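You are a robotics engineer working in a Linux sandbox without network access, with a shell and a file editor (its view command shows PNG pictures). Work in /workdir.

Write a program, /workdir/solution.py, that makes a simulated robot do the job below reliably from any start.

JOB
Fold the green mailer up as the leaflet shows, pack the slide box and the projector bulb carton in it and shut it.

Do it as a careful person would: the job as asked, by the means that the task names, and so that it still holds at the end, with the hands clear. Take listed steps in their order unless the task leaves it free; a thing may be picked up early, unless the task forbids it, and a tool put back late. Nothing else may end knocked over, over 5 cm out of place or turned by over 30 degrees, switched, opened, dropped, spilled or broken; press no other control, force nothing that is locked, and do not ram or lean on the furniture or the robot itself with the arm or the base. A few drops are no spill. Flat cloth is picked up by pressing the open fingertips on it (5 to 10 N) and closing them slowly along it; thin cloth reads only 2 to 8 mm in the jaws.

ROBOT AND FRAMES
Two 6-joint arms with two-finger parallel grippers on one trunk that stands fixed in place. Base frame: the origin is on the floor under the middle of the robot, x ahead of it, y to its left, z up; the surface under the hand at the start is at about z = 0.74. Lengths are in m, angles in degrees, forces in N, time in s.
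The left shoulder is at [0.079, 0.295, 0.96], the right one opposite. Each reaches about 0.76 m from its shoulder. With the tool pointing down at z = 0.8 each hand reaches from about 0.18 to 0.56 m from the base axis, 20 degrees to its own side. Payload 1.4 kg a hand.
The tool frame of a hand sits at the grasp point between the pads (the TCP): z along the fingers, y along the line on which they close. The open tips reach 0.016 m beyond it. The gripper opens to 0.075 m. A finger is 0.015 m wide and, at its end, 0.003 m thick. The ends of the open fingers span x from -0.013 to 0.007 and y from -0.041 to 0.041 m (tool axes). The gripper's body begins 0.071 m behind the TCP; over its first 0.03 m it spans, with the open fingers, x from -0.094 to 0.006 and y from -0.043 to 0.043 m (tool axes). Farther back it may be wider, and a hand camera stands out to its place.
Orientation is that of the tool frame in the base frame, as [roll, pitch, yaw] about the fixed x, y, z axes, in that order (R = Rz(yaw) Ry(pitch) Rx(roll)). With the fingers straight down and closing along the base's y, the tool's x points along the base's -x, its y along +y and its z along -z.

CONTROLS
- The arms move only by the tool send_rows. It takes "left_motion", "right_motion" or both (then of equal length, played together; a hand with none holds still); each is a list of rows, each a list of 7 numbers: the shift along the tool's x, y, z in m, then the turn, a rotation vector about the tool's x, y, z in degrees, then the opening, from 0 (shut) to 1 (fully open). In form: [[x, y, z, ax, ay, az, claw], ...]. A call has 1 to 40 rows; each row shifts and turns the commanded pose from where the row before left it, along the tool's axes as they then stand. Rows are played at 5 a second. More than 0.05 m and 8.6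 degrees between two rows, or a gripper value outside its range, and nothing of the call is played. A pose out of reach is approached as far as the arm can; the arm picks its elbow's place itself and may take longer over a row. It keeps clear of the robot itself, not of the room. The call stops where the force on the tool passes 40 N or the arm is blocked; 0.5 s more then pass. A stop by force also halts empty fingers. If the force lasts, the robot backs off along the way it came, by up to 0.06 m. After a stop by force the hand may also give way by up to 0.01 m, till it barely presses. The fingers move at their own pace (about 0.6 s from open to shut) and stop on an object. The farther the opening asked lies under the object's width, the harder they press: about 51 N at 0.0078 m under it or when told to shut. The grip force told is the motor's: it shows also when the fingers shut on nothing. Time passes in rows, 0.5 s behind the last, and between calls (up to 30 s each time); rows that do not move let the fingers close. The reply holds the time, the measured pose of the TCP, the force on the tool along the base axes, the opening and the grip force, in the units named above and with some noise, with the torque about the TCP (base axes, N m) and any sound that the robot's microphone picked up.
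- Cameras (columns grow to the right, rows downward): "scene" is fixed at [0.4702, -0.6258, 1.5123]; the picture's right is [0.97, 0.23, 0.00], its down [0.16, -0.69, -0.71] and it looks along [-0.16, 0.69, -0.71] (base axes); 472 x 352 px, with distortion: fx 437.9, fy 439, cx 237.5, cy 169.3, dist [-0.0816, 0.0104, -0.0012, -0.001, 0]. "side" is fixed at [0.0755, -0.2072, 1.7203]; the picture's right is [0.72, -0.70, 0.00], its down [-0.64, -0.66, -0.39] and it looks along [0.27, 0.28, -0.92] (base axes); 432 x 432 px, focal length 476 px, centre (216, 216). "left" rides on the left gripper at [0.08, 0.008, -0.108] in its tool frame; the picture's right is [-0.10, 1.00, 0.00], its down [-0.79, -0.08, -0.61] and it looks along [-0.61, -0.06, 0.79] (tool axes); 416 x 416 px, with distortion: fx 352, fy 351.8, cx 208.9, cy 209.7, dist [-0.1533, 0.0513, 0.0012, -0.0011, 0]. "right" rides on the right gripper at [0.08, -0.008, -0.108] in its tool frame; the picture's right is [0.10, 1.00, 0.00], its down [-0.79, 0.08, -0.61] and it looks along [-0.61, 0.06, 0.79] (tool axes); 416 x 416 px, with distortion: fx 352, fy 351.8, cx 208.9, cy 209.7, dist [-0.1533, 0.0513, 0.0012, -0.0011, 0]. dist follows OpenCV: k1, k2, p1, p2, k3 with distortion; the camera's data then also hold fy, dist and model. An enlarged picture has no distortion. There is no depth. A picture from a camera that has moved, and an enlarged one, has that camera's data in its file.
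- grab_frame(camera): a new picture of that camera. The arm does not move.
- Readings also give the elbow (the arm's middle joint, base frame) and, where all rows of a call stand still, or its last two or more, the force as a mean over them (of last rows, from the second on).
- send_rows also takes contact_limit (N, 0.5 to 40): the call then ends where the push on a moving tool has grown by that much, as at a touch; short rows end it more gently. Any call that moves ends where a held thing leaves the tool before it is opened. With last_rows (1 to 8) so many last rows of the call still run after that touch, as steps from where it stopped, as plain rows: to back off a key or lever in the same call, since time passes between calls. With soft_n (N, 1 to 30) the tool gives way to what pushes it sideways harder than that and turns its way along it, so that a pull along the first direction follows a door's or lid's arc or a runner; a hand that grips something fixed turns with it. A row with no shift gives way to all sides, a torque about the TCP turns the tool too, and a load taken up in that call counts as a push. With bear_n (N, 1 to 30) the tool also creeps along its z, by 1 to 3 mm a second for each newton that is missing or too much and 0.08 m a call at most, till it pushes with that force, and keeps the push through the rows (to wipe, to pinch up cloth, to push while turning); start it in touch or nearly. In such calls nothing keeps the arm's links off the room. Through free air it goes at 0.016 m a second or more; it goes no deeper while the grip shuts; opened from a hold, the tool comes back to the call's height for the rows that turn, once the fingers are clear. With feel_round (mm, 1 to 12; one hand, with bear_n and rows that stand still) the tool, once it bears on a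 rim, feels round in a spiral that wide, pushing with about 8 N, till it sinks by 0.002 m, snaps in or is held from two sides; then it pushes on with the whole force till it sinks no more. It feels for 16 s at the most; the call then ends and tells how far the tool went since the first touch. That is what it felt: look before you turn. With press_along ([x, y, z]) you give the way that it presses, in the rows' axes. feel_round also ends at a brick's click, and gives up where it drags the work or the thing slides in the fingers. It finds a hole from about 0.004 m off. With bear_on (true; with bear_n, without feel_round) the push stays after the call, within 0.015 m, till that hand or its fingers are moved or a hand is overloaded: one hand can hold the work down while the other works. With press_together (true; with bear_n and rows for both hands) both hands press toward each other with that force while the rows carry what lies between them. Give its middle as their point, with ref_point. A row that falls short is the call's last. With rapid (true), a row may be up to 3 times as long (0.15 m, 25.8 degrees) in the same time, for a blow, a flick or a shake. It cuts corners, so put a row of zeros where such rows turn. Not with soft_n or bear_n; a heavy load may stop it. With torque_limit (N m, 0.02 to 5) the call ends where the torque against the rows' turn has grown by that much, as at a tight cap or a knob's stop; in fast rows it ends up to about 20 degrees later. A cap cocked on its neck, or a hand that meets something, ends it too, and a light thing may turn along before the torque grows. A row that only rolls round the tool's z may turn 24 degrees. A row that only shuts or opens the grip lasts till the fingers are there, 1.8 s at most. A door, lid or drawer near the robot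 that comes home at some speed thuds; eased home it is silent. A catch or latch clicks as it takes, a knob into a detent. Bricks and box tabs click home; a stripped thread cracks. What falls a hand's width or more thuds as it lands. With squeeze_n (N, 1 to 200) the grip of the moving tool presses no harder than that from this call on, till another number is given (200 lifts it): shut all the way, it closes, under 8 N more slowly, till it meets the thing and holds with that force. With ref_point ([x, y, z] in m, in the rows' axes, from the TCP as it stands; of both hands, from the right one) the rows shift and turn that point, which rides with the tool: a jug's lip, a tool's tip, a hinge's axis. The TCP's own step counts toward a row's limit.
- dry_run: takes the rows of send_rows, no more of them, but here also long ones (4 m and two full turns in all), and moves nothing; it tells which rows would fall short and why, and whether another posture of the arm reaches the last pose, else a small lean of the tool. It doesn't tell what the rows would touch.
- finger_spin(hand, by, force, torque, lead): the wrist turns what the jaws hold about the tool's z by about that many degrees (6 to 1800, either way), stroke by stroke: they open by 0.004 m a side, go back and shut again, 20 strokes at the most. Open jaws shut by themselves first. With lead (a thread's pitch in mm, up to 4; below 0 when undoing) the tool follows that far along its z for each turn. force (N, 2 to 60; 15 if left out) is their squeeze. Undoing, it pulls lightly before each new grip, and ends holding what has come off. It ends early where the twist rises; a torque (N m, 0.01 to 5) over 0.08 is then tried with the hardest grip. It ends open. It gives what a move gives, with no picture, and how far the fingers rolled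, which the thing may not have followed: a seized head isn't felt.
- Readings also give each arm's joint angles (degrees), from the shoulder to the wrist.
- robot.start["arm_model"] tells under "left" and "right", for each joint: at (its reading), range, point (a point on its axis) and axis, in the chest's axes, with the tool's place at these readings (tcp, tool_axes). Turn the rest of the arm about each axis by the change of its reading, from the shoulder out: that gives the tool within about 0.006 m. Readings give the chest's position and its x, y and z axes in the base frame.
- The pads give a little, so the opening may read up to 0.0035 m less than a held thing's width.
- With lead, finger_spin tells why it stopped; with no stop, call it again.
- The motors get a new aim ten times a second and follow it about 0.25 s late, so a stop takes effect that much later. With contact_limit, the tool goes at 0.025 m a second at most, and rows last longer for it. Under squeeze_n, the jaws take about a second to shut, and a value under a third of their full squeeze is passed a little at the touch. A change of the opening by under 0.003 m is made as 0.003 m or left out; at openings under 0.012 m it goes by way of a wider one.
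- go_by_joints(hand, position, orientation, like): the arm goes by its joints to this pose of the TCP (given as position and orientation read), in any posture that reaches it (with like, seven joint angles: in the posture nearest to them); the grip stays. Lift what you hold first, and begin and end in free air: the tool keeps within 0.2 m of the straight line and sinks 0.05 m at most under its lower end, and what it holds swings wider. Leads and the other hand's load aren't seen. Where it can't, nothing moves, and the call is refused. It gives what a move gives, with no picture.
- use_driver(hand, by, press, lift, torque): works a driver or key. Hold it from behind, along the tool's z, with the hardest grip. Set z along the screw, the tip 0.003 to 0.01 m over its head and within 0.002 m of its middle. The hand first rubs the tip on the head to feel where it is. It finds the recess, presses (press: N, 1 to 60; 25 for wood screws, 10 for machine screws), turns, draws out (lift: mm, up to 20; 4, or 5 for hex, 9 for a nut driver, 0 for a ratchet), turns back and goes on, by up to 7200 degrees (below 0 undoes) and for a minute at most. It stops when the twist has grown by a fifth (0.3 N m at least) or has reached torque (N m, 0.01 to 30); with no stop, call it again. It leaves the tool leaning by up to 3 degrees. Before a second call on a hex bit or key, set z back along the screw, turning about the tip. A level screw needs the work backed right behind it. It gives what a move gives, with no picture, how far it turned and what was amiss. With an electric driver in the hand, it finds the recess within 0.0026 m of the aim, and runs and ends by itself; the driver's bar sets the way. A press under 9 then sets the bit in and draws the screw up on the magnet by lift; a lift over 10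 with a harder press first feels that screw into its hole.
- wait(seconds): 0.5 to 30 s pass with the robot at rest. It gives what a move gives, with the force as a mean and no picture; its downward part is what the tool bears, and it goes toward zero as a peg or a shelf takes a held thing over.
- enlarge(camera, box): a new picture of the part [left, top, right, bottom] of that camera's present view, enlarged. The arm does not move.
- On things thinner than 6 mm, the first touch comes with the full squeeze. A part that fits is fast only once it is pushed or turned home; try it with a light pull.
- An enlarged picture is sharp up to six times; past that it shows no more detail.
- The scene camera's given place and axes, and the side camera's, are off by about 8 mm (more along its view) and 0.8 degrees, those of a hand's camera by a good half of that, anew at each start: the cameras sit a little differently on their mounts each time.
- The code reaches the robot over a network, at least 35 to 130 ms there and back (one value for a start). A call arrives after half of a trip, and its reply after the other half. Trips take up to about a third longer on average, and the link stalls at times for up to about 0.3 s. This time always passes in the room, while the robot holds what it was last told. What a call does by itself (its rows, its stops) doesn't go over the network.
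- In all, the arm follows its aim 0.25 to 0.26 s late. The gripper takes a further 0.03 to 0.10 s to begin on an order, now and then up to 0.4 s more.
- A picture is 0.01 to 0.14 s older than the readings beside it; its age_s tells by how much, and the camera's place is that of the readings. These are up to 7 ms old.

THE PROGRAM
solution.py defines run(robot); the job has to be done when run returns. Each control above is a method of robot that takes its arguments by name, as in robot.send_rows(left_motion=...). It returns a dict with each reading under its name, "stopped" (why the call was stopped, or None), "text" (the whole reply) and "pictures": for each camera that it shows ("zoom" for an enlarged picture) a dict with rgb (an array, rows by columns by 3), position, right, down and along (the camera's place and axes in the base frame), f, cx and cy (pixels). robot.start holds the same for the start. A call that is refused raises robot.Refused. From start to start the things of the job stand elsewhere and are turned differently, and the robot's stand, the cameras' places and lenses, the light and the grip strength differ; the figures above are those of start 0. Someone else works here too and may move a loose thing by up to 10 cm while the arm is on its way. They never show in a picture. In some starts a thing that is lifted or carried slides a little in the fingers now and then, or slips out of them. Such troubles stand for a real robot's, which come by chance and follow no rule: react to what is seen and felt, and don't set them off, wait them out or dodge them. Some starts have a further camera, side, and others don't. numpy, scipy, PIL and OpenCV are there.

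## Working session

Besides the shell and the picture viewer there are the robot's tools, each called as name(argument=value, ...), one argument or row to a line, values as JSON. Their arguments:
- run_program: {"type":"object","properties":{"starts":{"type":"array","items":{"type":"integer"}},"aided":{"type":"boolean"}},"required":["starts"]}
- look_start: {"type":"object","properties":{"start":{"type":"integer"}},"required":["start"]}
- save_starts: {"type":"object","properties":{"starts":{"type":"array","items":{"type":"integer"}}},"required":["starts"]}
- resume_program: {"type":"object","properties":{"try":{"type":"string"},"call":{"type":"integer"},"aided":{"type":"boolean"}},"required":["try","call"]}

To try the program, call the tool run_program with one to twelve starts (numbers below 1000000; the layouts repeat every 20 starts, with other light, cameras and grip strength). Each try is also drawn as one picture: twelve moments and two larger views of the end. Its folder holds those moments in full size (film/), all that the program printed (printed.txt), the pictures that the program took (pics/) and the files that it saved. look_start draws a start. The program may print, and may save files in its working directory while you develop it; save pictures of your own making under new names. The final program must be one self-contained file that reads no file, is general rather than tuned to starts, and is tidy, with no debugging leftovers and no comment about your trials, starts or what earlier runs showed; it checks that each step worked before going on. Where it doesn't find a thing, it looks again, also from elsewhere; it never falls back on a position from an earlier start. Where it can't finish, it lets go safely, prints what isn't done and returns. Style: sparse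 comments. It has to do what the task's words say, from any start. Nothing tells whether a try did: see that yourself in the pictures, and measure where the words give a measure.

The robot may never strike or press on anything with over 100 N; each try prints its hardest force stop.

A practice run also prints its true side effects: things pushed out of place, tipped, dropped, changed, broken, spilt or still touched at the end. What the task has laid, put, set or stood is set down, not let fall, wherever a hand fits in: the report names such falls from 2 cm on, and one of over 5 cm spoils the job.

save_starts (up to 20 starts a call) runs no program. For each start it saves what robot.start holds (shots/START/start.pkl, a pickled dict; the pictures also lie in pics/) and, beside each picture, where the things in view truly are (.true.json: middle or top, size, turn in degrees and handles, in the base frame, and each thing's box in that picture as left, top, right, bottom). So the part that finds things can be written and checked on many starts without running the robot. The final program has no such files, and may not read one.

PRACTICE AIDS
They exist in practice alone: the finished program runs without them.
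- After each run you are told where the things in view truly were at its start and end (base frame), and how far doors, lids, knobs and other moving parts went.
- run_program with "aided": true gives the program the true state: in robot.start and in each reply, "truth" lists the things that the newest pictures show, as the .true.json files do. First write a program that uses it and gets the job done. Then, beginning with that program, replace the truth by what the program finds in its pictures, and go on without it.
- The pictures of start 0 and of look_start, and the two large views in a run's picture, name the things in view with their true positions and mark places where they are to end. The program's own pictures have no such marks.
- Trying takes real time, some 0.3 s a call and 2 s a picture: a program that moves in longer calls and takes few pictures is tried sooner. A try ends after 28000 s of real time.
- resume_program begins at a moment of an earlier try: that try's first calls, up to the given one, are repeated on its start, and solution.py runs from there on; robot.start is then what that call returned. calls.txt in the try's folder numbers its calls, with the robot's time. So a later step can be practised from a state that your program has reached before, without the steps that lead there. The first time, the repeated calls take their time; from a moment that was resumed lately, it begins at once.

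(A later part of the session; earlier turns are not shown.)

View /tmp/a.png

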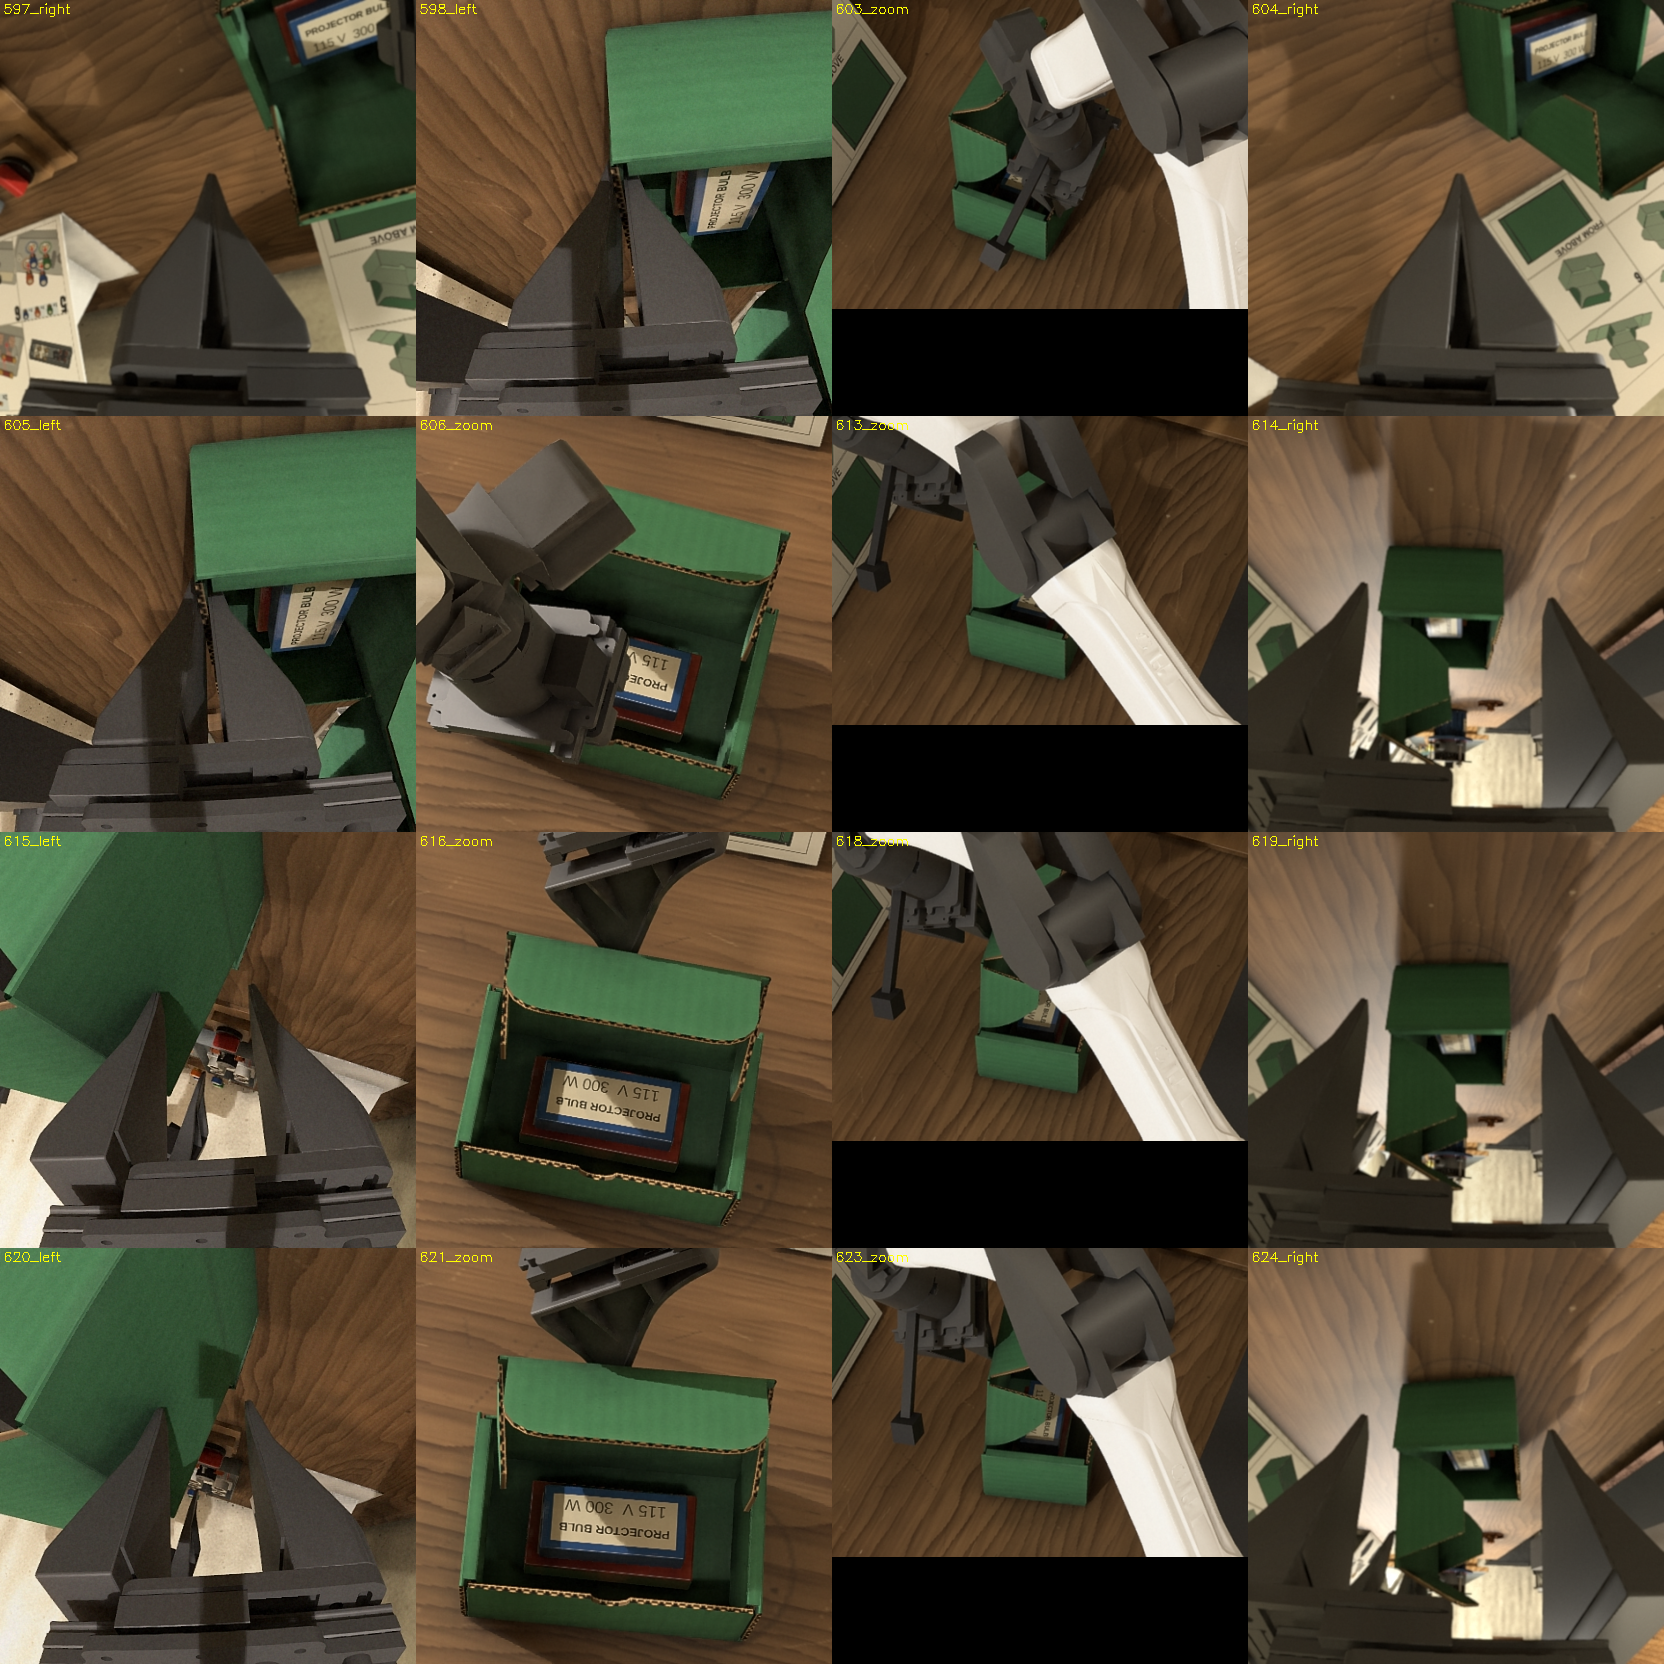

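View /tmp/b.png

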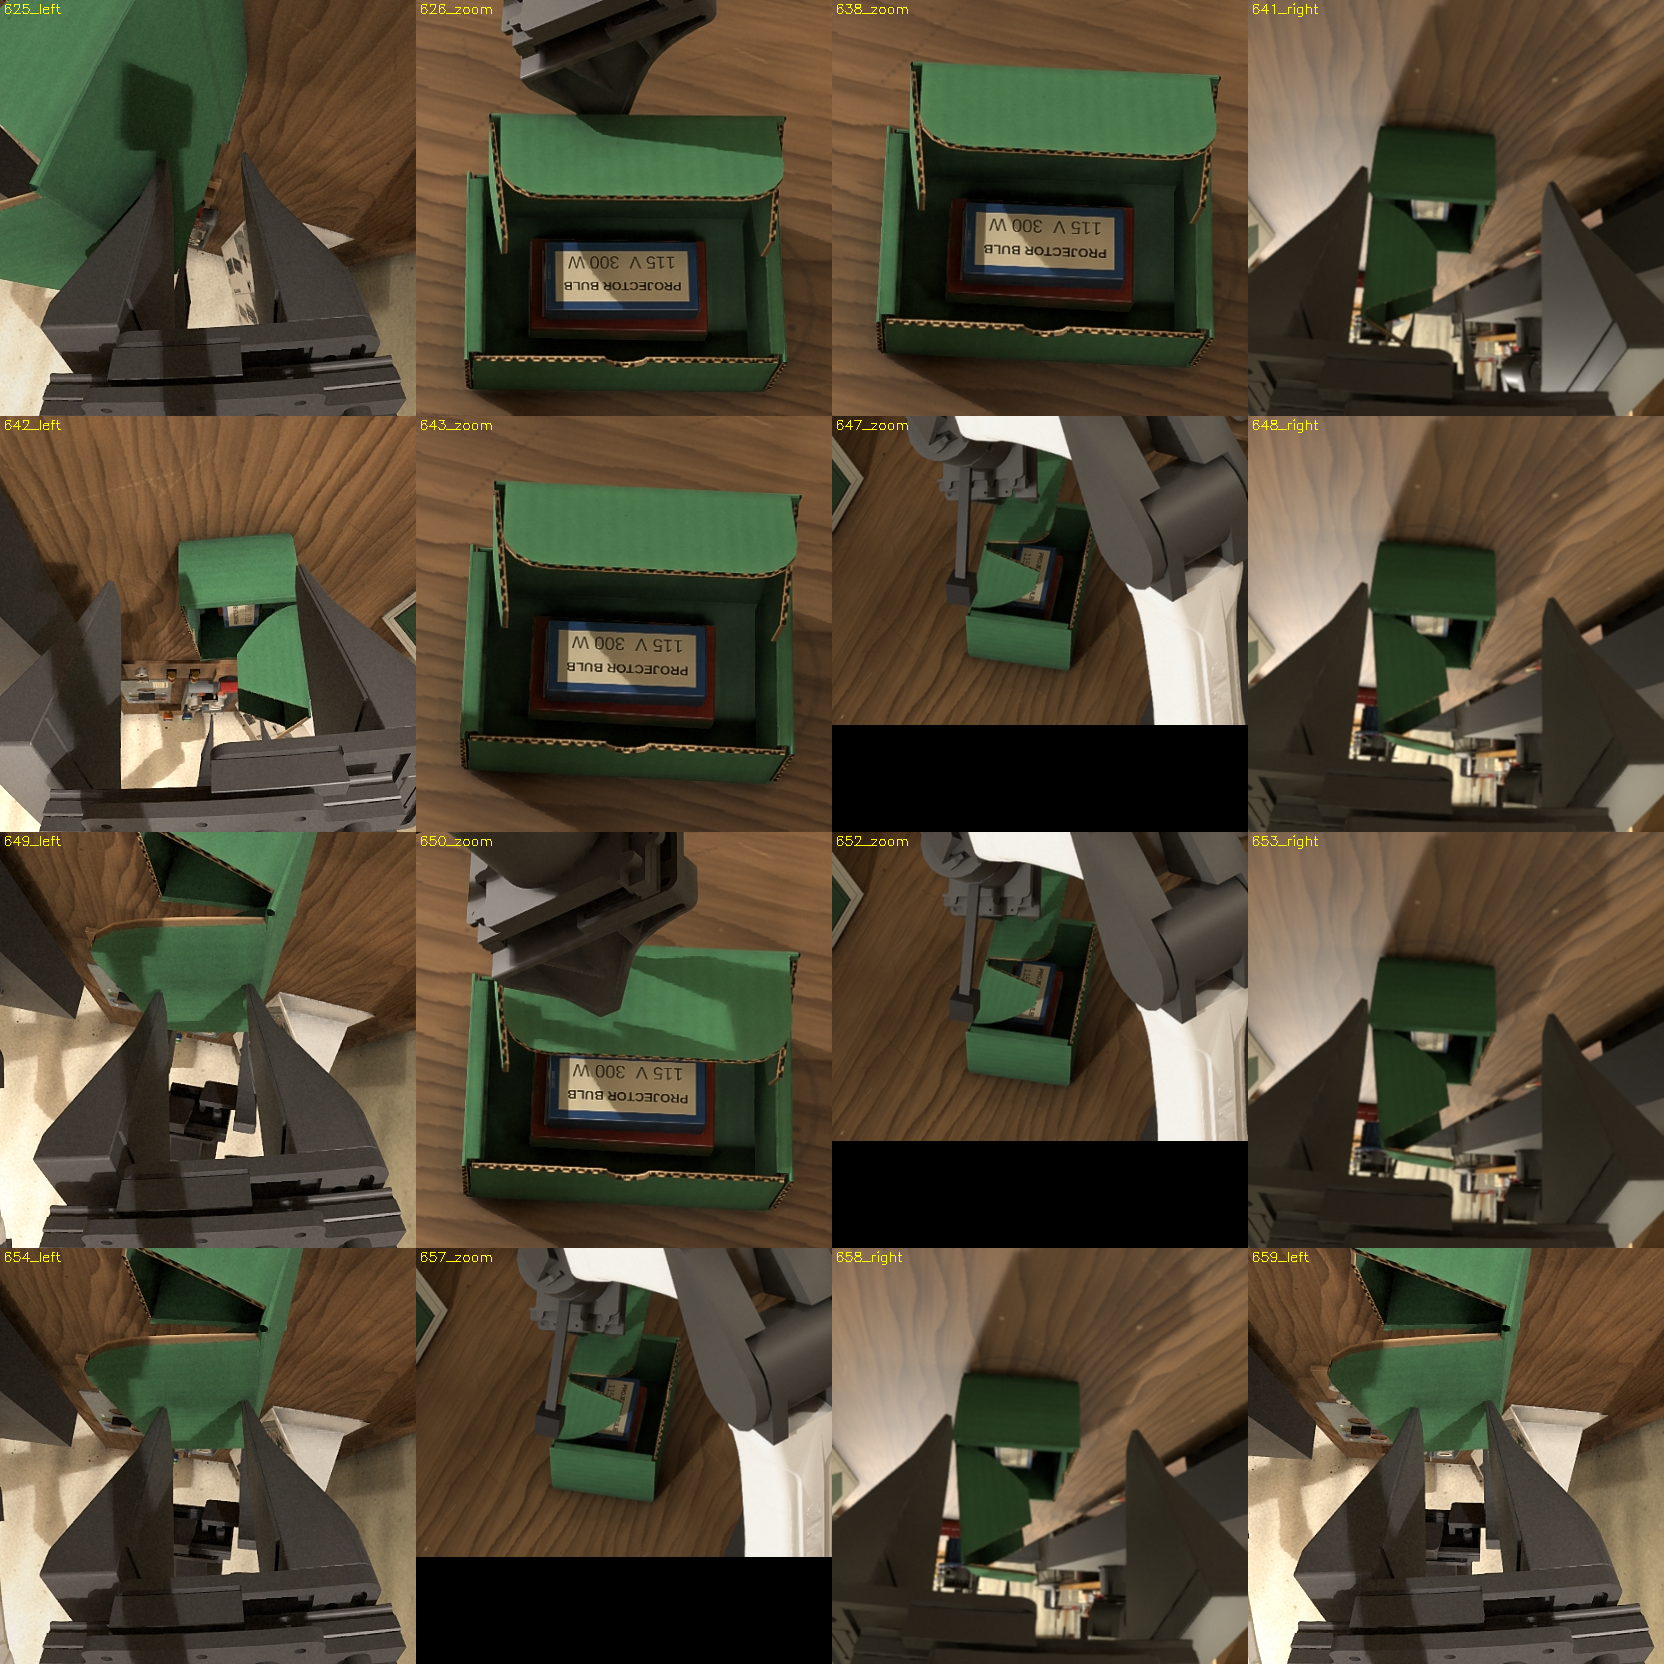

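```bash
cd /workdir; cat src/eyes.py; cat src/devkit.py | head -120; cat b.sh; cat exp.py src/exp.py 2>/dev/null
```

```text
RIGID = np.full(6 + len(CREASES), 1e-6)


class Eyes:
    """The cameras, and where they truly are."""

    def __init__(self, robot, arms):
        self.robot, self.arms, self.lens = robot, arms, robot.start["pictures"]
        self.fixed = [name for name in self.lens if name not in SIDES]
        self.slip = {name: np.eye(4) for name in self.lens}
        self.mount = {s: inv(arms[s].read) @ camera_pose(self.lens[s]) for s in SIDES}

    def place(self, name, told, q):
        if name in SIDES:
            a = self.arms[name]
            told = a.stand @ a.kin.chain(q + a.offset)[0] @ self.mount[name]
        return told @ self.slip[name]

    def view(self, name, cam):
        told = camera_pose(cam)
        q = self.arms[name].bent(self.arms[name].kin.solve(told @ inv(self.mount[name]))[0]) if name in SIDES else None
        view = View(name, cam, self.place(name, told, q), [part for s in SIDES for part in arm_parts(self.arms[s])])
        view.q = q
        return view

    def grab(self, name):
        return self.view(name, self.arms.listen(self.robot.grab_frame(camera=name))["pictures"][name])

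    def sees(self, name, points):
        """The share of these points that a picture would show."""
        T = self.arms[name].read @ self.mount[name] if name in SIDES else camera_pose(self.lens[name])
        view = self.view(name, dict(self.lens[name], position=T[:3, 3], right=T[:3, 0], down=T[:3, 1], along=T[:3, 2]))
        return view.read(view.free, view.project(points[None])).mean()

    def look(self, points, least=0.2, margin=12):
        """Pictures of these points from all cameras that show enough of them."""
        return [self.grab(name) if name in SIDES else self.zoom(name, points, margin) for name in self.lens if self.sees(name, points) > least]

    def zoom(self, name, points, margin=12):
        """A picture from a fixed camera, enlarged round these points."""
        whole = self.view(name, self.lens[name])
        uv, size = whole.project(points), whole.free.shape[::-1]
        low, high = np.clip(uv.min(0) - margin, 0, size), np.clip(uv.max(0) + margin, 0, size)
        if (high - low).min() < 24:
            return self.grab(name)
        reply = self.robot.enlarge(camera=name, box=[int(x) for x in (*low, *high)])
        return self.view(name, self.arms.listen(reply)["pictures"]["zoom"])

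    def align(self, view, frame, reach):
        """Moves a view till it shows the flat blank at that frame. Tells whether it is found."""
        flat = dict.fromkeys(CREASES, 0.0)
        view.T = frame @ inv(scan(greenness([view]), faces(flat, 0.016), frame, reach, 200 * reach, 8)) @ view.T
        fit([view], frame, flat, RIGID, (0.02, 3), (0.03, 0.02, 0.012))
        *_, information, share = fit([view], frame, flat, RIGID, (0.02, 3))
        view.blur, view.frame = np.linalg.inv(information[-6:, -6:]), frame
        return share > 0.55

    def calibrate(self, views, frame):
        """Finds the joints' offsets, the cameras' slips and the blank's frame that agree best with these aligned views.
        Returns the frame and each view's misfit, in standard deviations."""
        camera = np.array([0.006, 0.006, 0.012, 0.6, 0.6, 0.6])
        sigma = np.r_[0.1, 0.1, 20, np.tile([2.5] * 6 + [0.003, 0.003, 0.003, 0.5, 1, 0.1], 2), np.ravel([camera * (0.6 if n in SIDES else 1) for n in self.lens])]

        def adopt(x):
            for a, (offset, stand) in zip(map(self.arms.__getitem__, SIDES), x[3:27].reshape(2, 2, 6)):
                a.offset, a.stand = offset, pose(a.kin.point[0]) @ nudge(stand) @ pose(-a.kin.point[0])
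            self.slip = dict(zip(self.lens, map(nudge, x[27:].reshape(-1, 6))))
            return level(frame, [x[0], x[1], 0], x[2])

        def weight(v):
            blur = v.blur + np.diag(np.repeat((2e-4, 0.03), 3) ** 2)
            if v.name in SIDES:
                J = np.array([misfit(*(self.place(v.name, None, v.q + d) for d in (0, step))) for step in np.diag(np.repeat((0.08, 0.12), 3))])
                blur += J.T @ J
            return np.linalg.inv(np.linalg.cholesky(blur))

        def residuals(x):
            F = adopt(x * sigma)
            return np.r_[np.ravel([w @ misfit(F @ inv(v.frame) @ v.T, self.place(v.name, v.told, v.q)) for v, w in zip(views, weights)]), x]

        weights = [weight(v) for v in views]
        x = least_squares(residuals, np.zeros(len(sigma)), method="lm", ftol=1e-3).x
        best = least_squares(residuals, x, loss="soft_l1", f_scale=2, ftol=1e-3)
        return adopt(best.x * sigma), np.sqrt((best.fun[:6 * len(views)].reshape(-1, 6) ** 2).mean(1))


import pickle, glob, os, builtins


def print(*a, **k):
    with open('log.txt', 'a') as f:
        builtins.print(*a, **k, file=f)


class Counted:
    def __init__(self, robot, n=0):
        self.robot, self.n, self.start, self.Refused, self.time = robot, n, robot.start, robot.Refused, robot.start['time']
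        self.truth = {t['name']: t for t in robot.start.get('truth', [])}

    def __getattr__(self, name):
        def call(**k):
            self.n += 1
            r = getattr(self.robot, name)(**k)
            self.time = r.get('time', self.time)
            if name in ('grab_frame', 'enlarge'):
                self.truth.update({t['name']: t for t in r.get('truth', [])})
            else:
                self.truth = {}
            return r
        return call


_init = View.__init__
def _keep(self, *a):
    _init(self, *a)
    self.args = a
View.__init__ = _keep


def nick(n):
    return "".join(w[0].upper() if w in ("left", "right") else w[:2] for w in n.split())


def f3(v, k=1000):
    return "[" + " ".join(f"{x*k:.0f}" for x in v) + "]"


def true_frame():
    t = RB.truth.get("green mailer")
    return t and pose([*t["centre"][:2], 0.7415], rot(Z, (t["yaw"] + 180) % 180 - 90))


def true_angles():
    return {t["name"][13:].replace(" wall top", " top").replace(" wall", "").replace("lid wing", "wing").replace(" flap", "").replace("lid tuck", "tuck"): t["now"]
            for t in RB.truth.values() if "now" in t and t["name"].startswith("green mailer ")}


def true_item(name):
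    return next((pose([*t["centre"][:2], t["centre"][2] - .0095], rot(Z, t["yaw"])) for n, t in RB.truth.items() if n.endswith(name) and 'goal' not in n), None)


def gauge():
    return JOB.__dict__.get('gauge', np.eye(4))


def log(tag, s=None):
    if s is None:
        return print(tag)
    a, Mi = JOB.arms[s], inv(JOB.frame)
    print(tag, s[0], f3(at(Mi @ a.aim, TIP)), 'e', f3(at(Mi @ a.true(), TIP) - at(Mi @ a.aim, TIP)), f'g{a.opening*1000:.1f}', f3(a.force, 1) if np.linalg.norm(a.force) > 22 else '')


def log_stop(stopped, orders):
    import sys
    f, names = sys._getframe(1), []
    while f:
        names.append(f'{f.f_code.co_name}'); f = f.f_back
    print('STOP', stopped[8:80], '<'.join(names[2:6]), *[f"{s[0]} {f3(at(inv(JOB.frame) @ a.true(), TIP))} F{f3(a.force, 1)} q{f3(a.q, 1)}" for s, a in JOB.arms.arm.items() if s in orders])


def log_shot(s, on=True):
    if on:
        v = JOB.eyes.grab(s)
        cv2.imwrite(f'shot_{RB.n:03d}.png', np.uint8(v.rgb[:, :, ::-1].clip(0, 255)))


def log_lean(n):
    if n > 7:
        print(f'~{n}', end=' ')


def log_see(views, frame, B, doubt, share):
    import sys
    F, A, before = true_frame(), true_angles(), (JOB.frame, JOB.angle)
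    last = JOB.__dict__.setdefault('shown', dict.fromkeys(CREASES, 0.0))
    s = ' '.join(f"{nick(c)}={B[c]:.0f}" + (f"/{A[c]:.0f}" if c in A and abs(A[c] - B[c]) > 2.5 else '' if c in A else '?')
                 for c in CREASES if c in doubt or abs(A.get(c, B[c]) - last[c]) > 2.5 or abs(A.get(c, B[c]) - B[c]) > 12)
    last.update({c: A.get(c, B[c]) for c in CREASES if c in doubt or abs(A.get(c, B[c]) - last[c]) > 2.5})
    e = '' if F is None else misfit(gauge() @ F, frame)[[0, 1, 5]] * (1000, 1000, 1)
    f = sys._getframe(2)
    print(f' @{RB.n} {f.f_code.co_name}', f3(frame[:2, 3]), f'{swing(X, frame[:3, 0], Z):.0f}', ('E' + f3(e, 1)) if len(e) and np.abs(e).max() > 3.5 else '', f's{share:.1f}' if share < .55 else '', s)
    pickle.dump(([v.args for v in views], before, doubt, frame, B, RB.truth, gauge()), open(f'see_{RB.n:03d}.pkl', 'wb'))


def log_item(views, name, near, T, score):
    G = true_item(name)
    e = None if G is None or T is None else misfit(gauge() @ G, T)
    print(f' @{RB.n} item', name[:5], f'{score:.2f}', None if T is None else f3(T[:3, 3]), '' if e is None else f3([*e[:3] * 1000, (e[5] + 90) % 180 - 90], 1))
    pickle.dump(([v.args for v in views], name, near, T, RB.truth, gauge()), open(f'item_{RB.n:03d}_{name[:2]}.pkl', 'wb'))


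def log_survey(views, chi):
    F = true_frame()
    if F is not None:
        JOB.gauge = JOB.frame @ inv(F)
    print('survey', [sum(v.name == s for v in views) for s in SIDES], len(views), f'chi {np.median(chi):.2f} {chi.max():.2f}', '' if F is None else f3(misfit(F, JOB.frame)[[0, 1, 5]] * (1000, 1000, 1), 1),
          *[f3(JOB.arms[s].offset, 1) for s in SIDES])


def peek(p=(0, 0, 40), h=.2):
    for n in JOB.eyes.fixed:
        JOB.eyes.zoom(n, at(JOB.frame, mm(*p) + h * np.array(box((-1, 1), (-1, 1), (0,)))))


#!/bin/bash
# b.sh [last stage]
cat src/base.py src/model.py src/arms.py src/tools.py src/room.py src/sight.py src/eyes.py src/job.py src/devkit.py exp.py > solution.py
echo "LAST = '$1'" >> solution.py
python3 -m pyflakes solution.py 2>/dev/null | head; python3 -c "import ast;ast.parse(open('solution.py').read())"
LAY = {0: [0.27, 0.08], 1: [0.289, -0.032], 2: [0.349, 0.02], 3: [0.31, -0.07], 4: [0.392, -0.016], 5: [0.377, 0.095], 6: [0.283, 0.184], 7: [0.281, 0.054], 8: [0.279, -0.001], 9: [0.37, 0.002], 10: [0.383, -0.015], 11: [0.34, -0.076], 12: [0.323, 0.011], 13: [0.3, 0.042], 14: [0.294, 0.06], 15: [0.316, 0.019], 16: [0.414, -0.036], 17: [0.283, 0.124], 18: [0.336, -0.103], 19: [0.247, -0.025]}

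INJ = {}
def once(key, *lays):
    if INJ['lay'] in lays and key not in INJ:
        INJ[key] = 1
        print('INJECT', key)
        return True
_lay, _fork = Job.lay_lid, Job.fork
def lay_lid(self):
    lay = INJ['lay']
    INJ['from'] = (50 if lay < 6 else 40 if lay < 11 else -99) if once('miss', *range(20)) else 999
    try:
        _lay(self)
    finally:
        INJ['from'] = 999
def fork(self, lid, bend, *a, **k):
    return _fork(self, lid, min(bend, 85) if lid > INJ.get('from', 999) else bend, *a, **k)
Job.lay_lid, Job.fork = lay_lid, fork
_see = Job.see
_begin = begin
def begin(robot, cls):
    done = _begin(robot, cls)
    c = RB.truth.get('green mailer', {}).get('centre', (9, 9))[:2]
    INJ['lay'] = min(LAY, key=lambda k: np.hypot(*np.subtract(LAY[k], c)))
    print('layout', INJ['lay'])
    return done
_go = Arms.go
def go(self, *a, **k):
    if RB.n > 740:
        print('CUT OFF')
        raise RuntimeError('cut off')
    return _go(self, *a, **k)
Arms.go = go
```

```bash
cd /workdir; sed -n 309,420p src/job.py
```

```text
            self.find(name)
        return False

    def retire(self, *sides):
        """Takes the hands out of the way, to where their cameras overlook the table."""
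        self.arms.go({s: [Goal(T) for T in (*self.arms[s].raised(self.arms[s].aim, 0.9), sided(s, REST))] for s in sides}, step=0.045, turn=8, rest=2)

    def tour(self, side):
        """Pictures of the blank from the hand's camera, in many postures."""
        centre = np.clip(at(self.frame, mm(60, 0, 0)), (0.35, -0.09, 0), (0.41, 0.09, 1))
        mount, views = self.eyes.mount["left"], []
        for *posture, x, y, distance in TOUR:
            R = aimed(*posture)
            T = pose(centre) @ sided(side, pose(mm(x, y, 0) - R @ at(mount, mm(0, 0, distance)), R))
            try:
                self.move(side, Goal(T), step=0.045, turn=8, rest=2)
                views.append(self.eyes.grab(side))
            except Trouble:
                pass
        self.move(side, Goal(pose([0.3, 0, 0.95]) @ sided(side, pose(0.25 * Y, lean(0)))), step=0.045, turn=8)
        self.retire(side)
        return views

    def survey(self):
        """Finds the blank, and uses it to learn where the arms and the cameras truly are."""
        self.retire(*SIDES)
        for _ in range(4):
            views = [self.eyes.grab(name) for name in self.eyes.lens]
            self.frame = scan(greenness(views), faces(self.angle, 0.022), station(0.33), 0.25, 70, 14)
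            points = at(self.frame, 1.2 * RIM)
            views = [self.eyes.zoom(name, points) for name in self.eyes.fixed] + self.tour("left") + self.tour("right")
            views += [self.eyes.zoom(name, points) for name in self.eyes.fixed]
            views = [v for v in views if self.eyes.align(v, self.frame, 0.07)]
            if min(sum(v.name == s for v in views) for s in SIDES) < 7:
                continue
            self.frame, misfits = self.eyes.calibrate(views, self.frame)
            log_survey(views, misfits)
            for s in SIDES:
                self.arms[s].resync()
            if np.sort(misfits)[-2] < 2.5:
                return
        raise Trouble("the mailer is not found")

    def see(self, doubt={}):
        """Looks where the mailer is and how it is folded. The creases in doubt may be anywhere in their ranges."""
        extremes = [faces({**self.angle, **{c: span[k] for c, span in doubt.items()}}, 0.02) for k in (0, 1)]
        views = self.eyes.look(at(self.frame, np.vstack(extremes)))
        if views:
            frame, angle, share = track(views, self.frame, self.angle, doubt, self.loose)
            log_see(views, frame, angle, doubt, share)
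            if share < 0.35:
                raise Trouble("the mailer is not where it should be")
            self.frame, self.angle = pose([*frame[:2, 3], TABLE + HALF], rot(Z, swing(X, frame[:3, 0], Z))), angle

    def locate(self, doubt={}):
        """Looks for the mailer where it was, and then all round."""
        with suppress(Trouble):
            return self.see(doubt)
        for _ in self.viewpoints(SIDES):
            views = [self.eyes.grab(name) for name in self.eyes.lens]
            self.frame = scan(greenness(views), faces(self.angle, 0.016), self.frame, 0.16, 45, 14)
            with suppress(Trouble):
                return self.see(doubt)
        raise Trouble("the mailer is not found")

    def watch(self, *sides):
        """Takes the hands to where their cameras see the mailer from the side."""
        self.arms.go({s: self.point(s, (-10, 215, 120), lean(30, 0, X), FULL) for s in sides}, rest=2)

    def square(self):
        """Clears the table and slides the blank in front of the robot, little farther out than it has reached so far."""
        for name in SIZE:
            self.find(name)
        self.home = station(np.clip(at(self.frame, RIM)[:, 0].max() + 0.008 - LENGTH, 0.27, 0.305))
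        cleared = {name: self.clear(name, sweep(self.frame, self.home), ELBOW_ROOM) for name in SIZE}
        self.locate()
        self.drag(self.home)
        for name in SIZE:
            if not cleared[name]:
                self.find(name)
            if not self.clear(name, ELBOW_ROOM):
                raise Trouble(f"the {name} stays in the way")

    def lift_back(self):
        """A finger slips under the ear and lifts the back wall, as far as the holding hand leaves it room."""
        gap, room = 0.06, self.frame[0, 3] > 0.29
        tip, most, stiff = pad(gap), 107 if room else 70, 2 * (self.angle["back"] < 12)

        def finger(a, v=66):
            R = aimed(np.interp(a, (70, 120), (81, 71)), np.interp(a, (70, 100), (5, -2)), np.clip(a - 42, 0, 70))
            return self.point("left", behind(1, a, 55, v, 2), R, gap, fold_force(1, a, 55, 15) + np.interp(a, (35, 70), (stiff, 0)) * Z, tip)

        def wedge(p, tilt=69, push=(0, 0, 0)):
            return self.point("left", p, aimed(tilt, 5), gap, push, tip)

        self.move("left", self.point("left", (70, 165, 70), aimed(30, 25), gap, tip=tip), wedge((95, 150, 25)))
        self.hold("right", *((-24, 45) if room else (268 - 1000 * self.frame[0, 3], 22)), lean(42, 0, X), 0.05)
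        self.move("left", wedge((95, 142, 1)), wedge((95, 140, 1), push=(0, 0, -1.5)), wedge((95, 100, 1), push=(0, -1.5, -1.5)), step=0.005)
        self.against("left", [wedge((95, 88, 1), push=(0, -2.5, -1.5)), wedge((95, 66, 1), push=(0, -4, -1))], step=0.004, rest=3)
        log('wedged', 'left')
        self.against("left", [wedge((96, 66, 10), 72, (0, -2, 2)), finger(27)], turn=3)
        log('under', 'left')
        self.against("left", [finger(a) for a in np.linspace(34, most, most // 10)])
        self.arms.wait(8)
        log('raised', 'left')
        self.against("left", [slack(finger(*k)) for k in ((0.75 * most, 70), (0.6 * most, 74), (0.47 * most, 78), (0.47 * most, 150))])
        self.rise("right", 0.03)
        self.move("left", self.point("left", (60, 200, 120), aimed(45, -20)))
        self.see({"back": (0, 90), "left back ear": (0, 70)})

    def raise_back(self):
        def lifted():
```

```bash
cd /workdir; sed -n 120,200p src/devkit.py; grep -n "def track" -A48 src/sight.py; grep -n "^def fit" -A62 src/sight.py
```

```text
def save(name):
    arms = JOB.arms
    arms.wait(0.5)
    pickle.dump((RB.n, RB.time, name, {k: v for k, v in JOB.eyes.__dict__.items() if k not in ('robot', 'arms')}, {k: v for k, v in JOB.__dict__.items() if k not in ('arms', 'robot', 'eyes')},
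                 {s: {k: v for k, v in arms[s].__dict__.items() if k != 'kin'} for s in SIDES}, MODEL), open(f'cp_{name}.pkl', 'wb'))
    print(f'== {name} {RB.n} t={RB.time:.0f}')


def begin(robot, cls):
    """Returns the name of the last stage that is done."""
    global RB, JOB, MODEL
    done = None
    if robot.start['time'] > 0:
        cks = [pickle.load(open(f, 'rb')) for f in sorted(glob.glob('/workdir/runs/*/cp_*.pkl'), reverse=True)[:900]]
        best = min(cks, key=lambda ck: abs(ck[1] - robot.start['time']) / 10 + 300 * sum(np.abs(ck[5][s]['read'][:3, 3] - robot.start[s + '_position']).max() for s in SIDES))
        print('resuming', best[2], best[0], round(best[1] - robot.start['time'], 2))
        n, _, done, eyes, job, arms, MODEL = best
        robot.start['arm_model'], robot.start['pictures'] = MODEL, eyes['lens']
        RB = Counted(robot, n)
        JOB = cls(RB)
        JOB.__dict__.update(job)
        JOB.eyes.__dict__.update(eyes)
        for s in SIDES:
            JOB.arms[s].__dict__.update(arms[s])
    else:
        RB, MODEL = Counted(robot), robot.start['arm_model']
        JOB = cls(RB)
    return done


def run(robot):
    done = begin(robot, Job)
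    stages = [s.__name__ for _, s in STEPS]
    stages = stages[stages.index(done) + 1:] if done else stages
    try:
        for name in stages[:stages.index(LAST) + 1] if LAST in stages else stages:
            getattr(JOB, name)()
            save(name)
    except Trouble as e:
        print("TROUBLE", e)
        peek()
        JOB.withdraw()


240:def track(views, frame, angle, doubt, loose):
241-    """Follows the mailer from its last frame and angles. The creases in doubt are searched over their ranges, the loose ones may
242-    have given a little. Returns the frame, the angles and the share of edges found."""
243-    cameras, angle = [v.T for v in views], dict(angle)
244-    spread = np.r_[0.01, 0.01, 0.001, 1, 1, 4, [12 if c in doubt else 4 if c in loose else 1e-6 for c in CREASES]]
245-    for reaches in ((0.016, 0.012, 0.008, 0.005), (0.008, 0.005, 0.003, 0.002)):
246-        for c, (low, high) in doubt.items():
247-            options = np.arange(low, high + 1, 4.0)
248-            angle[c] = max(options, key=lambda a: sum(v.agreement(stacked(frame, {**angle, c: a})) for v in views) - 0.05 * abs(a - angle[c]))
249-        for v, T in zip(views, cameras):
250-            v.T = T
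251-        frame, angle, _, share = fit(views, frame, angle, spread, (0.001, 0.12), reaches)
252-    return frame, {**angle, **{c: np.clip(angle[c], *span) for c, span in doubt.items()}}, share
253-
254-
179:def fit(views, frame, angle, spread, play, reaches=(0.012, 0.008, 0.005, 0.003, 0.002)):
180-    """Fits the mailer's frame and creases, each within its spread, to the edges seen. Each view may move by the play.
181-    Returns them with the information matrix of all these unknowns, and the share of edges found."""
182-    sigma = np.r_[spread, np.tile(np.repeat(play, 3), len(views))]
183-    x, n, cameras = np.zeros(len(sigma)), len(spread), [v.T for v in views]
184-    now, bent = frame, angle
185-    for reach in reaches:
186-        poses = stacked(now, bent)
187-        hinges = [(at(T, PANELS[c][1]), np.radians(T[:3, :3] @ PANELS[c][2])) for c, T in zip(CREASES, poses[1:])]
188-        motions = np.vstack([twists(now)] + [np.r_[np.cross(p, a), a] for p, a in hinges])
189-        seen = [v.edges(poses, reach) for v in views]
190-        J = np.hstack([np.vstack([W @ motions.T * MOVES[panel] for _, _, W, panel in seen]), block_diag(*[-s[2] @ twists(v.T).T for s, v in zip(seen, views)])])
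191-        clear, miss = (np.concatenate([s[i] for s in seen]) for i in (0, 1))
192-        step = np.zeros(len(x))
193-        for width in (0.8 * reach, 0.5 * reach, 0.3 * reach, 0.3 * reach):
194-            weight = clear / (1 + ((miss - J @ step) / width) ** 2) ** 2 / (0.001 + 0.1 * reach) ** 2
195-            information = J.T * weight @ J + np.diag(sigma ** -2.0)
196-            step = np.linalg.solve(information, J.T * weight @ miss - x / sigma ** 2)
197-        x += step
198-        now, bent = frame @ nudge(x), {c: angle[c] + d for c, d in zip(CREASES, x[6:])}
199-        for v, T, d in zip(views, cameras, x[n:].reshape(-1, 6)):
200-            v.T = T @ nudge(d)
201-    return now, bent, information, ((clear > 0.5) & (np.abs(miss) < 0.0015)).sum() / (len(clear) + 10)
202-
203-
204-def ring(name, grow):
205-    """Points round an item's label."""
206-    corners = rectangle(pose(Z * SIZE[name][2]), -LABEL[name] / 2 - grow, LABEL[name] / 2 + grow)
207-    return np.vstack([np.linspace(a, b, n + 2)[1:-1] for a, b, n in zip(corners, np.roll(corners, -1, 0), (8, 4, 8, 4))])
208-
209-
210-def match_label(views, name, near, glare=False):
211-    """How clearly the item's label shows in the best view, from 0 to 1, and the pose where it shows best."""
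212-    if not views:
213-        return 0, near
214-    points = np.vstack([ring(name, grow) for grow in (-0.0025, 0.0025, 0.009)])
215-
216-    def evidence(P):
217-        return sum(v.label(name, P, 0.5, glare).sum(1) for v in views)
218-
219-    T = scan(evidence, points, scan(evidence, points, near, 0.045, 90, 15), 0.005, 8, 7)
220-    P = at(T, points)[None]
221-    score = max(v.label(name, P, 1, glare).sum() / max(v.read(v.free, v.project(P[:, :48])).sum() / 2, 18) for v in views)
222-    if score < 0.6 and name == "slide box" and not glare:
223-        return max((score, T), match_label(views, name, near, True), key=lambda match: match[0])
224-    return score, T
225-
226-
227-def candidates(views, name):
228-    """Poses on the table where the item's colour shows, the likeliest first."""
229-    top = np.mgrid[0.15:0.8:0.005, -0.6:0.6:0.005, :1].transpose(1, 2, 3, 0)[:, :, 0] + Z * (TABLE + SIZE[name][2])
230-    amount, seen = np.zeros((2, *top.shape[:2]), np.float32)
231-    for v in views:
232-        amount += v.read(v.paint(name), v.project(top))
233-        seen += v.read(v.free, v.project(top))
234-    amount = cv2.GaussianBlur(amount / (seen + 1), (0, 0), 6)
235-    peaks = sorted(np.argwhere((amount == cv2.dilate(amount, np.ones((9, 9)))) & (amount > 0.015)), key=lambda k: -amount[tuple(k)])
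236-    matches = [match_label(views, name, pose([*top[tuple(k)][:2], TABLE])) for k in peaks[:8]]
237-    return [T for score, T in sorted(matches, key=lambda m: -m[0]) if score > 0.06]
238-
239-
240-def track(views, frame, angle, doubt, loose):
241-    """Follows the mailer from its last frame and angles. The creases in doubt are searched over their ranges, the loose ones may
```

```bash
cd /workdir; cp exp.py v/exp150.py; echo "" > exp.py; ./b.sh close
```

```text
(no output)
```

run_program(
  starts=[237],
  aided=true,
)

```text
start 237: the program ran to its end; ended at 865 s after 611 calls; force stops 0; side effects: none; picture: runs/152_start237/film.png
truly, at the start (base frame, m): green mailer middle [0.283, 0.124, 0.741], turned -66.0 degrees; slide box middle [0.388, 0.392, 0.749], turned -74.0 degrees; green mailer inside top [0.286, 0.125, 0.743], turned -66.0 degrees; projector bulb carton middle [0.385, -0.162, 0.749], turned 47.0 degrees; green mailer right front ear middle [0.25, -0.004, 0.741], turned to -0.0 degrees (shut 90.0, open 0.0); green mailer right outer wall middle [0.331, 0.018, 0.741], turned to -0.0 degrees (shut 90.0, open 0.0); green mailer right wall top middle [0.345, -0.015, 0.741], turned to -0.0 degrees (shut 90.0, open 0.0); green mailer left back ear middle [0.316, 0.251, 0.741], turned to 0.0 degrees (shut 90.0, open 0.0); green mailer right inner wall middle [0.36, -0.047, 0.741], turned to -0.0 degrees (shut 90.0, open 0.0); green mailer left lid wing middle [0.395, 0.279, 0.741], turned to 0.0 degrees (shut 90.0, open 0.0); green mailer left wall top middle [0.22, 0.262, 0.741], turned to -0.0 degrees (shut 90.0, open 0.0); green mailer left inner wall middle [0.206, 0.294, 0.741], turned to -0.0 degrees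 (shut 90.0, open 0.0); green mailer left outer wall middle [0.235, 0.229, 0.741], turned to -0.0 degrees (shut 90.0, open 0.0); green mailer front wall middle [0.207, 0.089, 0.741], turned to 0.0 degrees (shut 90.0, open 0.0); green mailer right back ear middle [0.4, 0.064, 0.741], turned to 0.0 degrees (shut 90.0, open 0.0); green mailer back wall middle [0.36, 0.158, 0.741], turned to -0.0 degrees (shut 90.0, open 0.0)
truly, at the end (base frame, m): green mailer middle [0.363, 0.025, 0.741], turned -89.0 degrees; slide box middle [0.365, 0.021, 0.752], turned -89.0 degrees; green mailer inside top [0.367, 0.026, 0.743], turned -89.0 degrees; projector bulb carton middle [0.367, 0.02, 0.771], turned 91.0 degrees; cartridge fuse middle [0.271, -0.38, 0.761], turned -90.0 degrees; cartridge fuse middle [0.319, -0.38, 0.761], turned -90.0 degrees; main plug middle [0.39, -0.38, 0.772], turned -90.0 degrees; knurled panel nut middle [0.21, -0.409, 0.755], turned -90.0 degrees; fuse parts board middle [0.3, -0.38, 0.752], turned -90.0 degrees; knurled panel nut middle [0.21, -0.351, 0.755], turned -90.0 degrees; scrap tray middle [0.4, 0.615, 0.754], turned -90.0 degrees; panel cover middle [0.208, -0.63, 0.751], turned -90.0 degrees; fuse panel middle [0.375, -0.63, 0.763], turned -90.0 degrees; worn impeller middle [0.22, 0.66, 0.753], turned -90.0 degrees; green mailer left wall top middle [0.362, 0.106, 0.807], turned to 82.4 degrees (shut 90.0, open 0.0); green mailer left outer wall middle [0.362, 0.109, 0.774], turned to 89.6 degrees (shut 90.0, open 0.0)
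truly, parts that move: green mailer right front ear turns from 90 (shut) to 0 (open) degrees: -0 at the start, -13.3 to 172 on the way, 89.4 at the end; green mailer right outer wall turns from 90 (shut) to 0 (open) degrees: -0 at the start, -8.3 to 90.5 on the way, 89.6 at the end; green mailer right wall top turns from 90 (shut) to 0 (open) degrees: -0 at the start, -1.2 to 98.2 on the way, 87.6 at the end; green mailer left back ear turns from 90 (shut) to 0 (open) degrees: 0 at the start, -27.7 to 172 on the way, 89.5 at the end; green mailer right inner wall turns from 90 (shut) to 0 (open) degrees: -0 at the start, -0 to 109.5 on the way, 91.8 at the end; green mailer left lid wing turns from 90 (shut) to 0 (open) degrees: 0 at the start, -1.5 to 172 on the way, 97.2 at the end; green mailer left wall top turns from 90 (shut) to 0 (open) degrees: -0 at the start, -0 to 96.4 on the way, 82.4 at the end; green mailer left inner wall turns from 90 (shut) to 0 (open) degrees: -0 at the start, -3.9 to 108.4 on the way, 97 at the end
```

```bash
cd /workdir; cp v/final_c.py solution.py; grep -n "== pack" -A200 runs/152_start237/log.txt | cut -c1-170; grep survey runs/152_start237/log.txt; uptime
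```

```text
129:== pack 487 t=690
130-pinched r [53 -48 125] e [-1 -1 -4] g2.2 
131- @493 pinch_lid [367 2] 1   Lin=93?
132-over 12 l [42 5 211] e [-4 -1 2] g0.0 
133-over 46 l [12 5 198] e [-7 2 -4] g0.0 
134-over 80 l [1 5 175] e [-5 3 -9] g0.0 
135-over 102 l [5 5 160] e [-6 5 -9] g0.0 
136- @504 tuck [367 1] 1   tu=59
137-over 31 l [37 107 115] e [-4 -3 1] g0.0 
138-over 82 l [16 82 115] e [-2 -3 1] g0.0 
139-over 134 l [22 49 115] e [2 -0 2] g0.0 
140-over 175 l [44 35 115] e [-5 -2 -4] g0.0 
141- @516 look_at_wing [368 2] 0  s0.5 li=-0 Lwi=98
142-pinched l [-52 48 44] e [-3 -1 -0] g2.8 
143- @526 pinch_front [367 3] 0   Lin=93/97
144-over 31 r [29 -107 112] e [-3 -2 -1] g0.0 
145-over 82 r [10 -82 111] e [0 -2 0] g0.0 
146-over 134 r [22 -49 115] e [3 -2 -0] g0.0 
147-over 175 r [44 -35 115] e [6 -5 4] g0.0 
148- @536 look_at_wing [367 0] 1   li=-10/-1 Rwi=96
149-== lid_flaps 540 t=779
150-engaged l [48 4 152] e [6 -6 4] g38.7 
151-lid -2 118 l [43 4 147] e [2 -5 7] g33.2 
152- @548 lay_lid [367 3] 1   li=17/14 tu=68/58
153-lid -2 125 l [44 4 145] e [1 -7 10] g30.7 
154- @553 lay_lid [367 3] 1   li=16/14 tu=68/58
155-lid -2 132 l [45 4 143] e [-2 -7 14] g27.9 
156- @558 lay_lid [367 4] 1   li=16/14 tu=68/58
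157-Drawing back, as the tuck has slipped from the fingers.
158- @567 locate [366 3] 1   li=4? tu=68? Lin=93?
159- @572 locate [364 3] 1   li=5? tu=57? Lin=93/97
160-engaged l [27 4 145] e [-0 -0 -5] g40.3 
161-lid 13 118 l [23 4 142] e [-3 -0 -3] g34.7 
162- @579 lay_lid [365 3] 1   li=16 tu=115
163-lid 29 118 l [2 4 130] e [-4 0 -3] g34.7 
164- @584 lay_lid [363 5] 1  s0.5 li=31 tu=116
165-STOP in row 3 (left hand): the held thing left the tool; the commanded pose i move<lay_lid<shut<close l [-7 -1 125] F[-1 2 2] q[40 13 119 10 66 -46]
166-lid 45 118 l [-14 4 114] e [-1 -2 -0] g33.8 
167- @590 lay_lid [364 5] 1  s0.5 li=50/45 tu=111/115
168-laid l [-27 4 88] e [-7 9 -9] g33.2 
169- @595 shut [366 14] 0  s0.5 li=75 tu=95/106
170- @599 shut [356 26] 1 E[-1 4 0] s0.5 li=89 tu=95
171-lid l [-63 4 66] e [-2 5 -2] g74.7 
172-drift
173-drift
174- @609 locate [348 28] 1   li=90? tu=84?
175-== close 611 t=865
survey [12, 12] 26 chi 0.50 0.79 [-13 7 1] [-1 0 1 2 0 -1] [0 0 -1 2 0 -3]
== survey 62 t=75
 18:14:24 up 22:26,  0 users,  load average: 0.40, 0.19, 0.20
```

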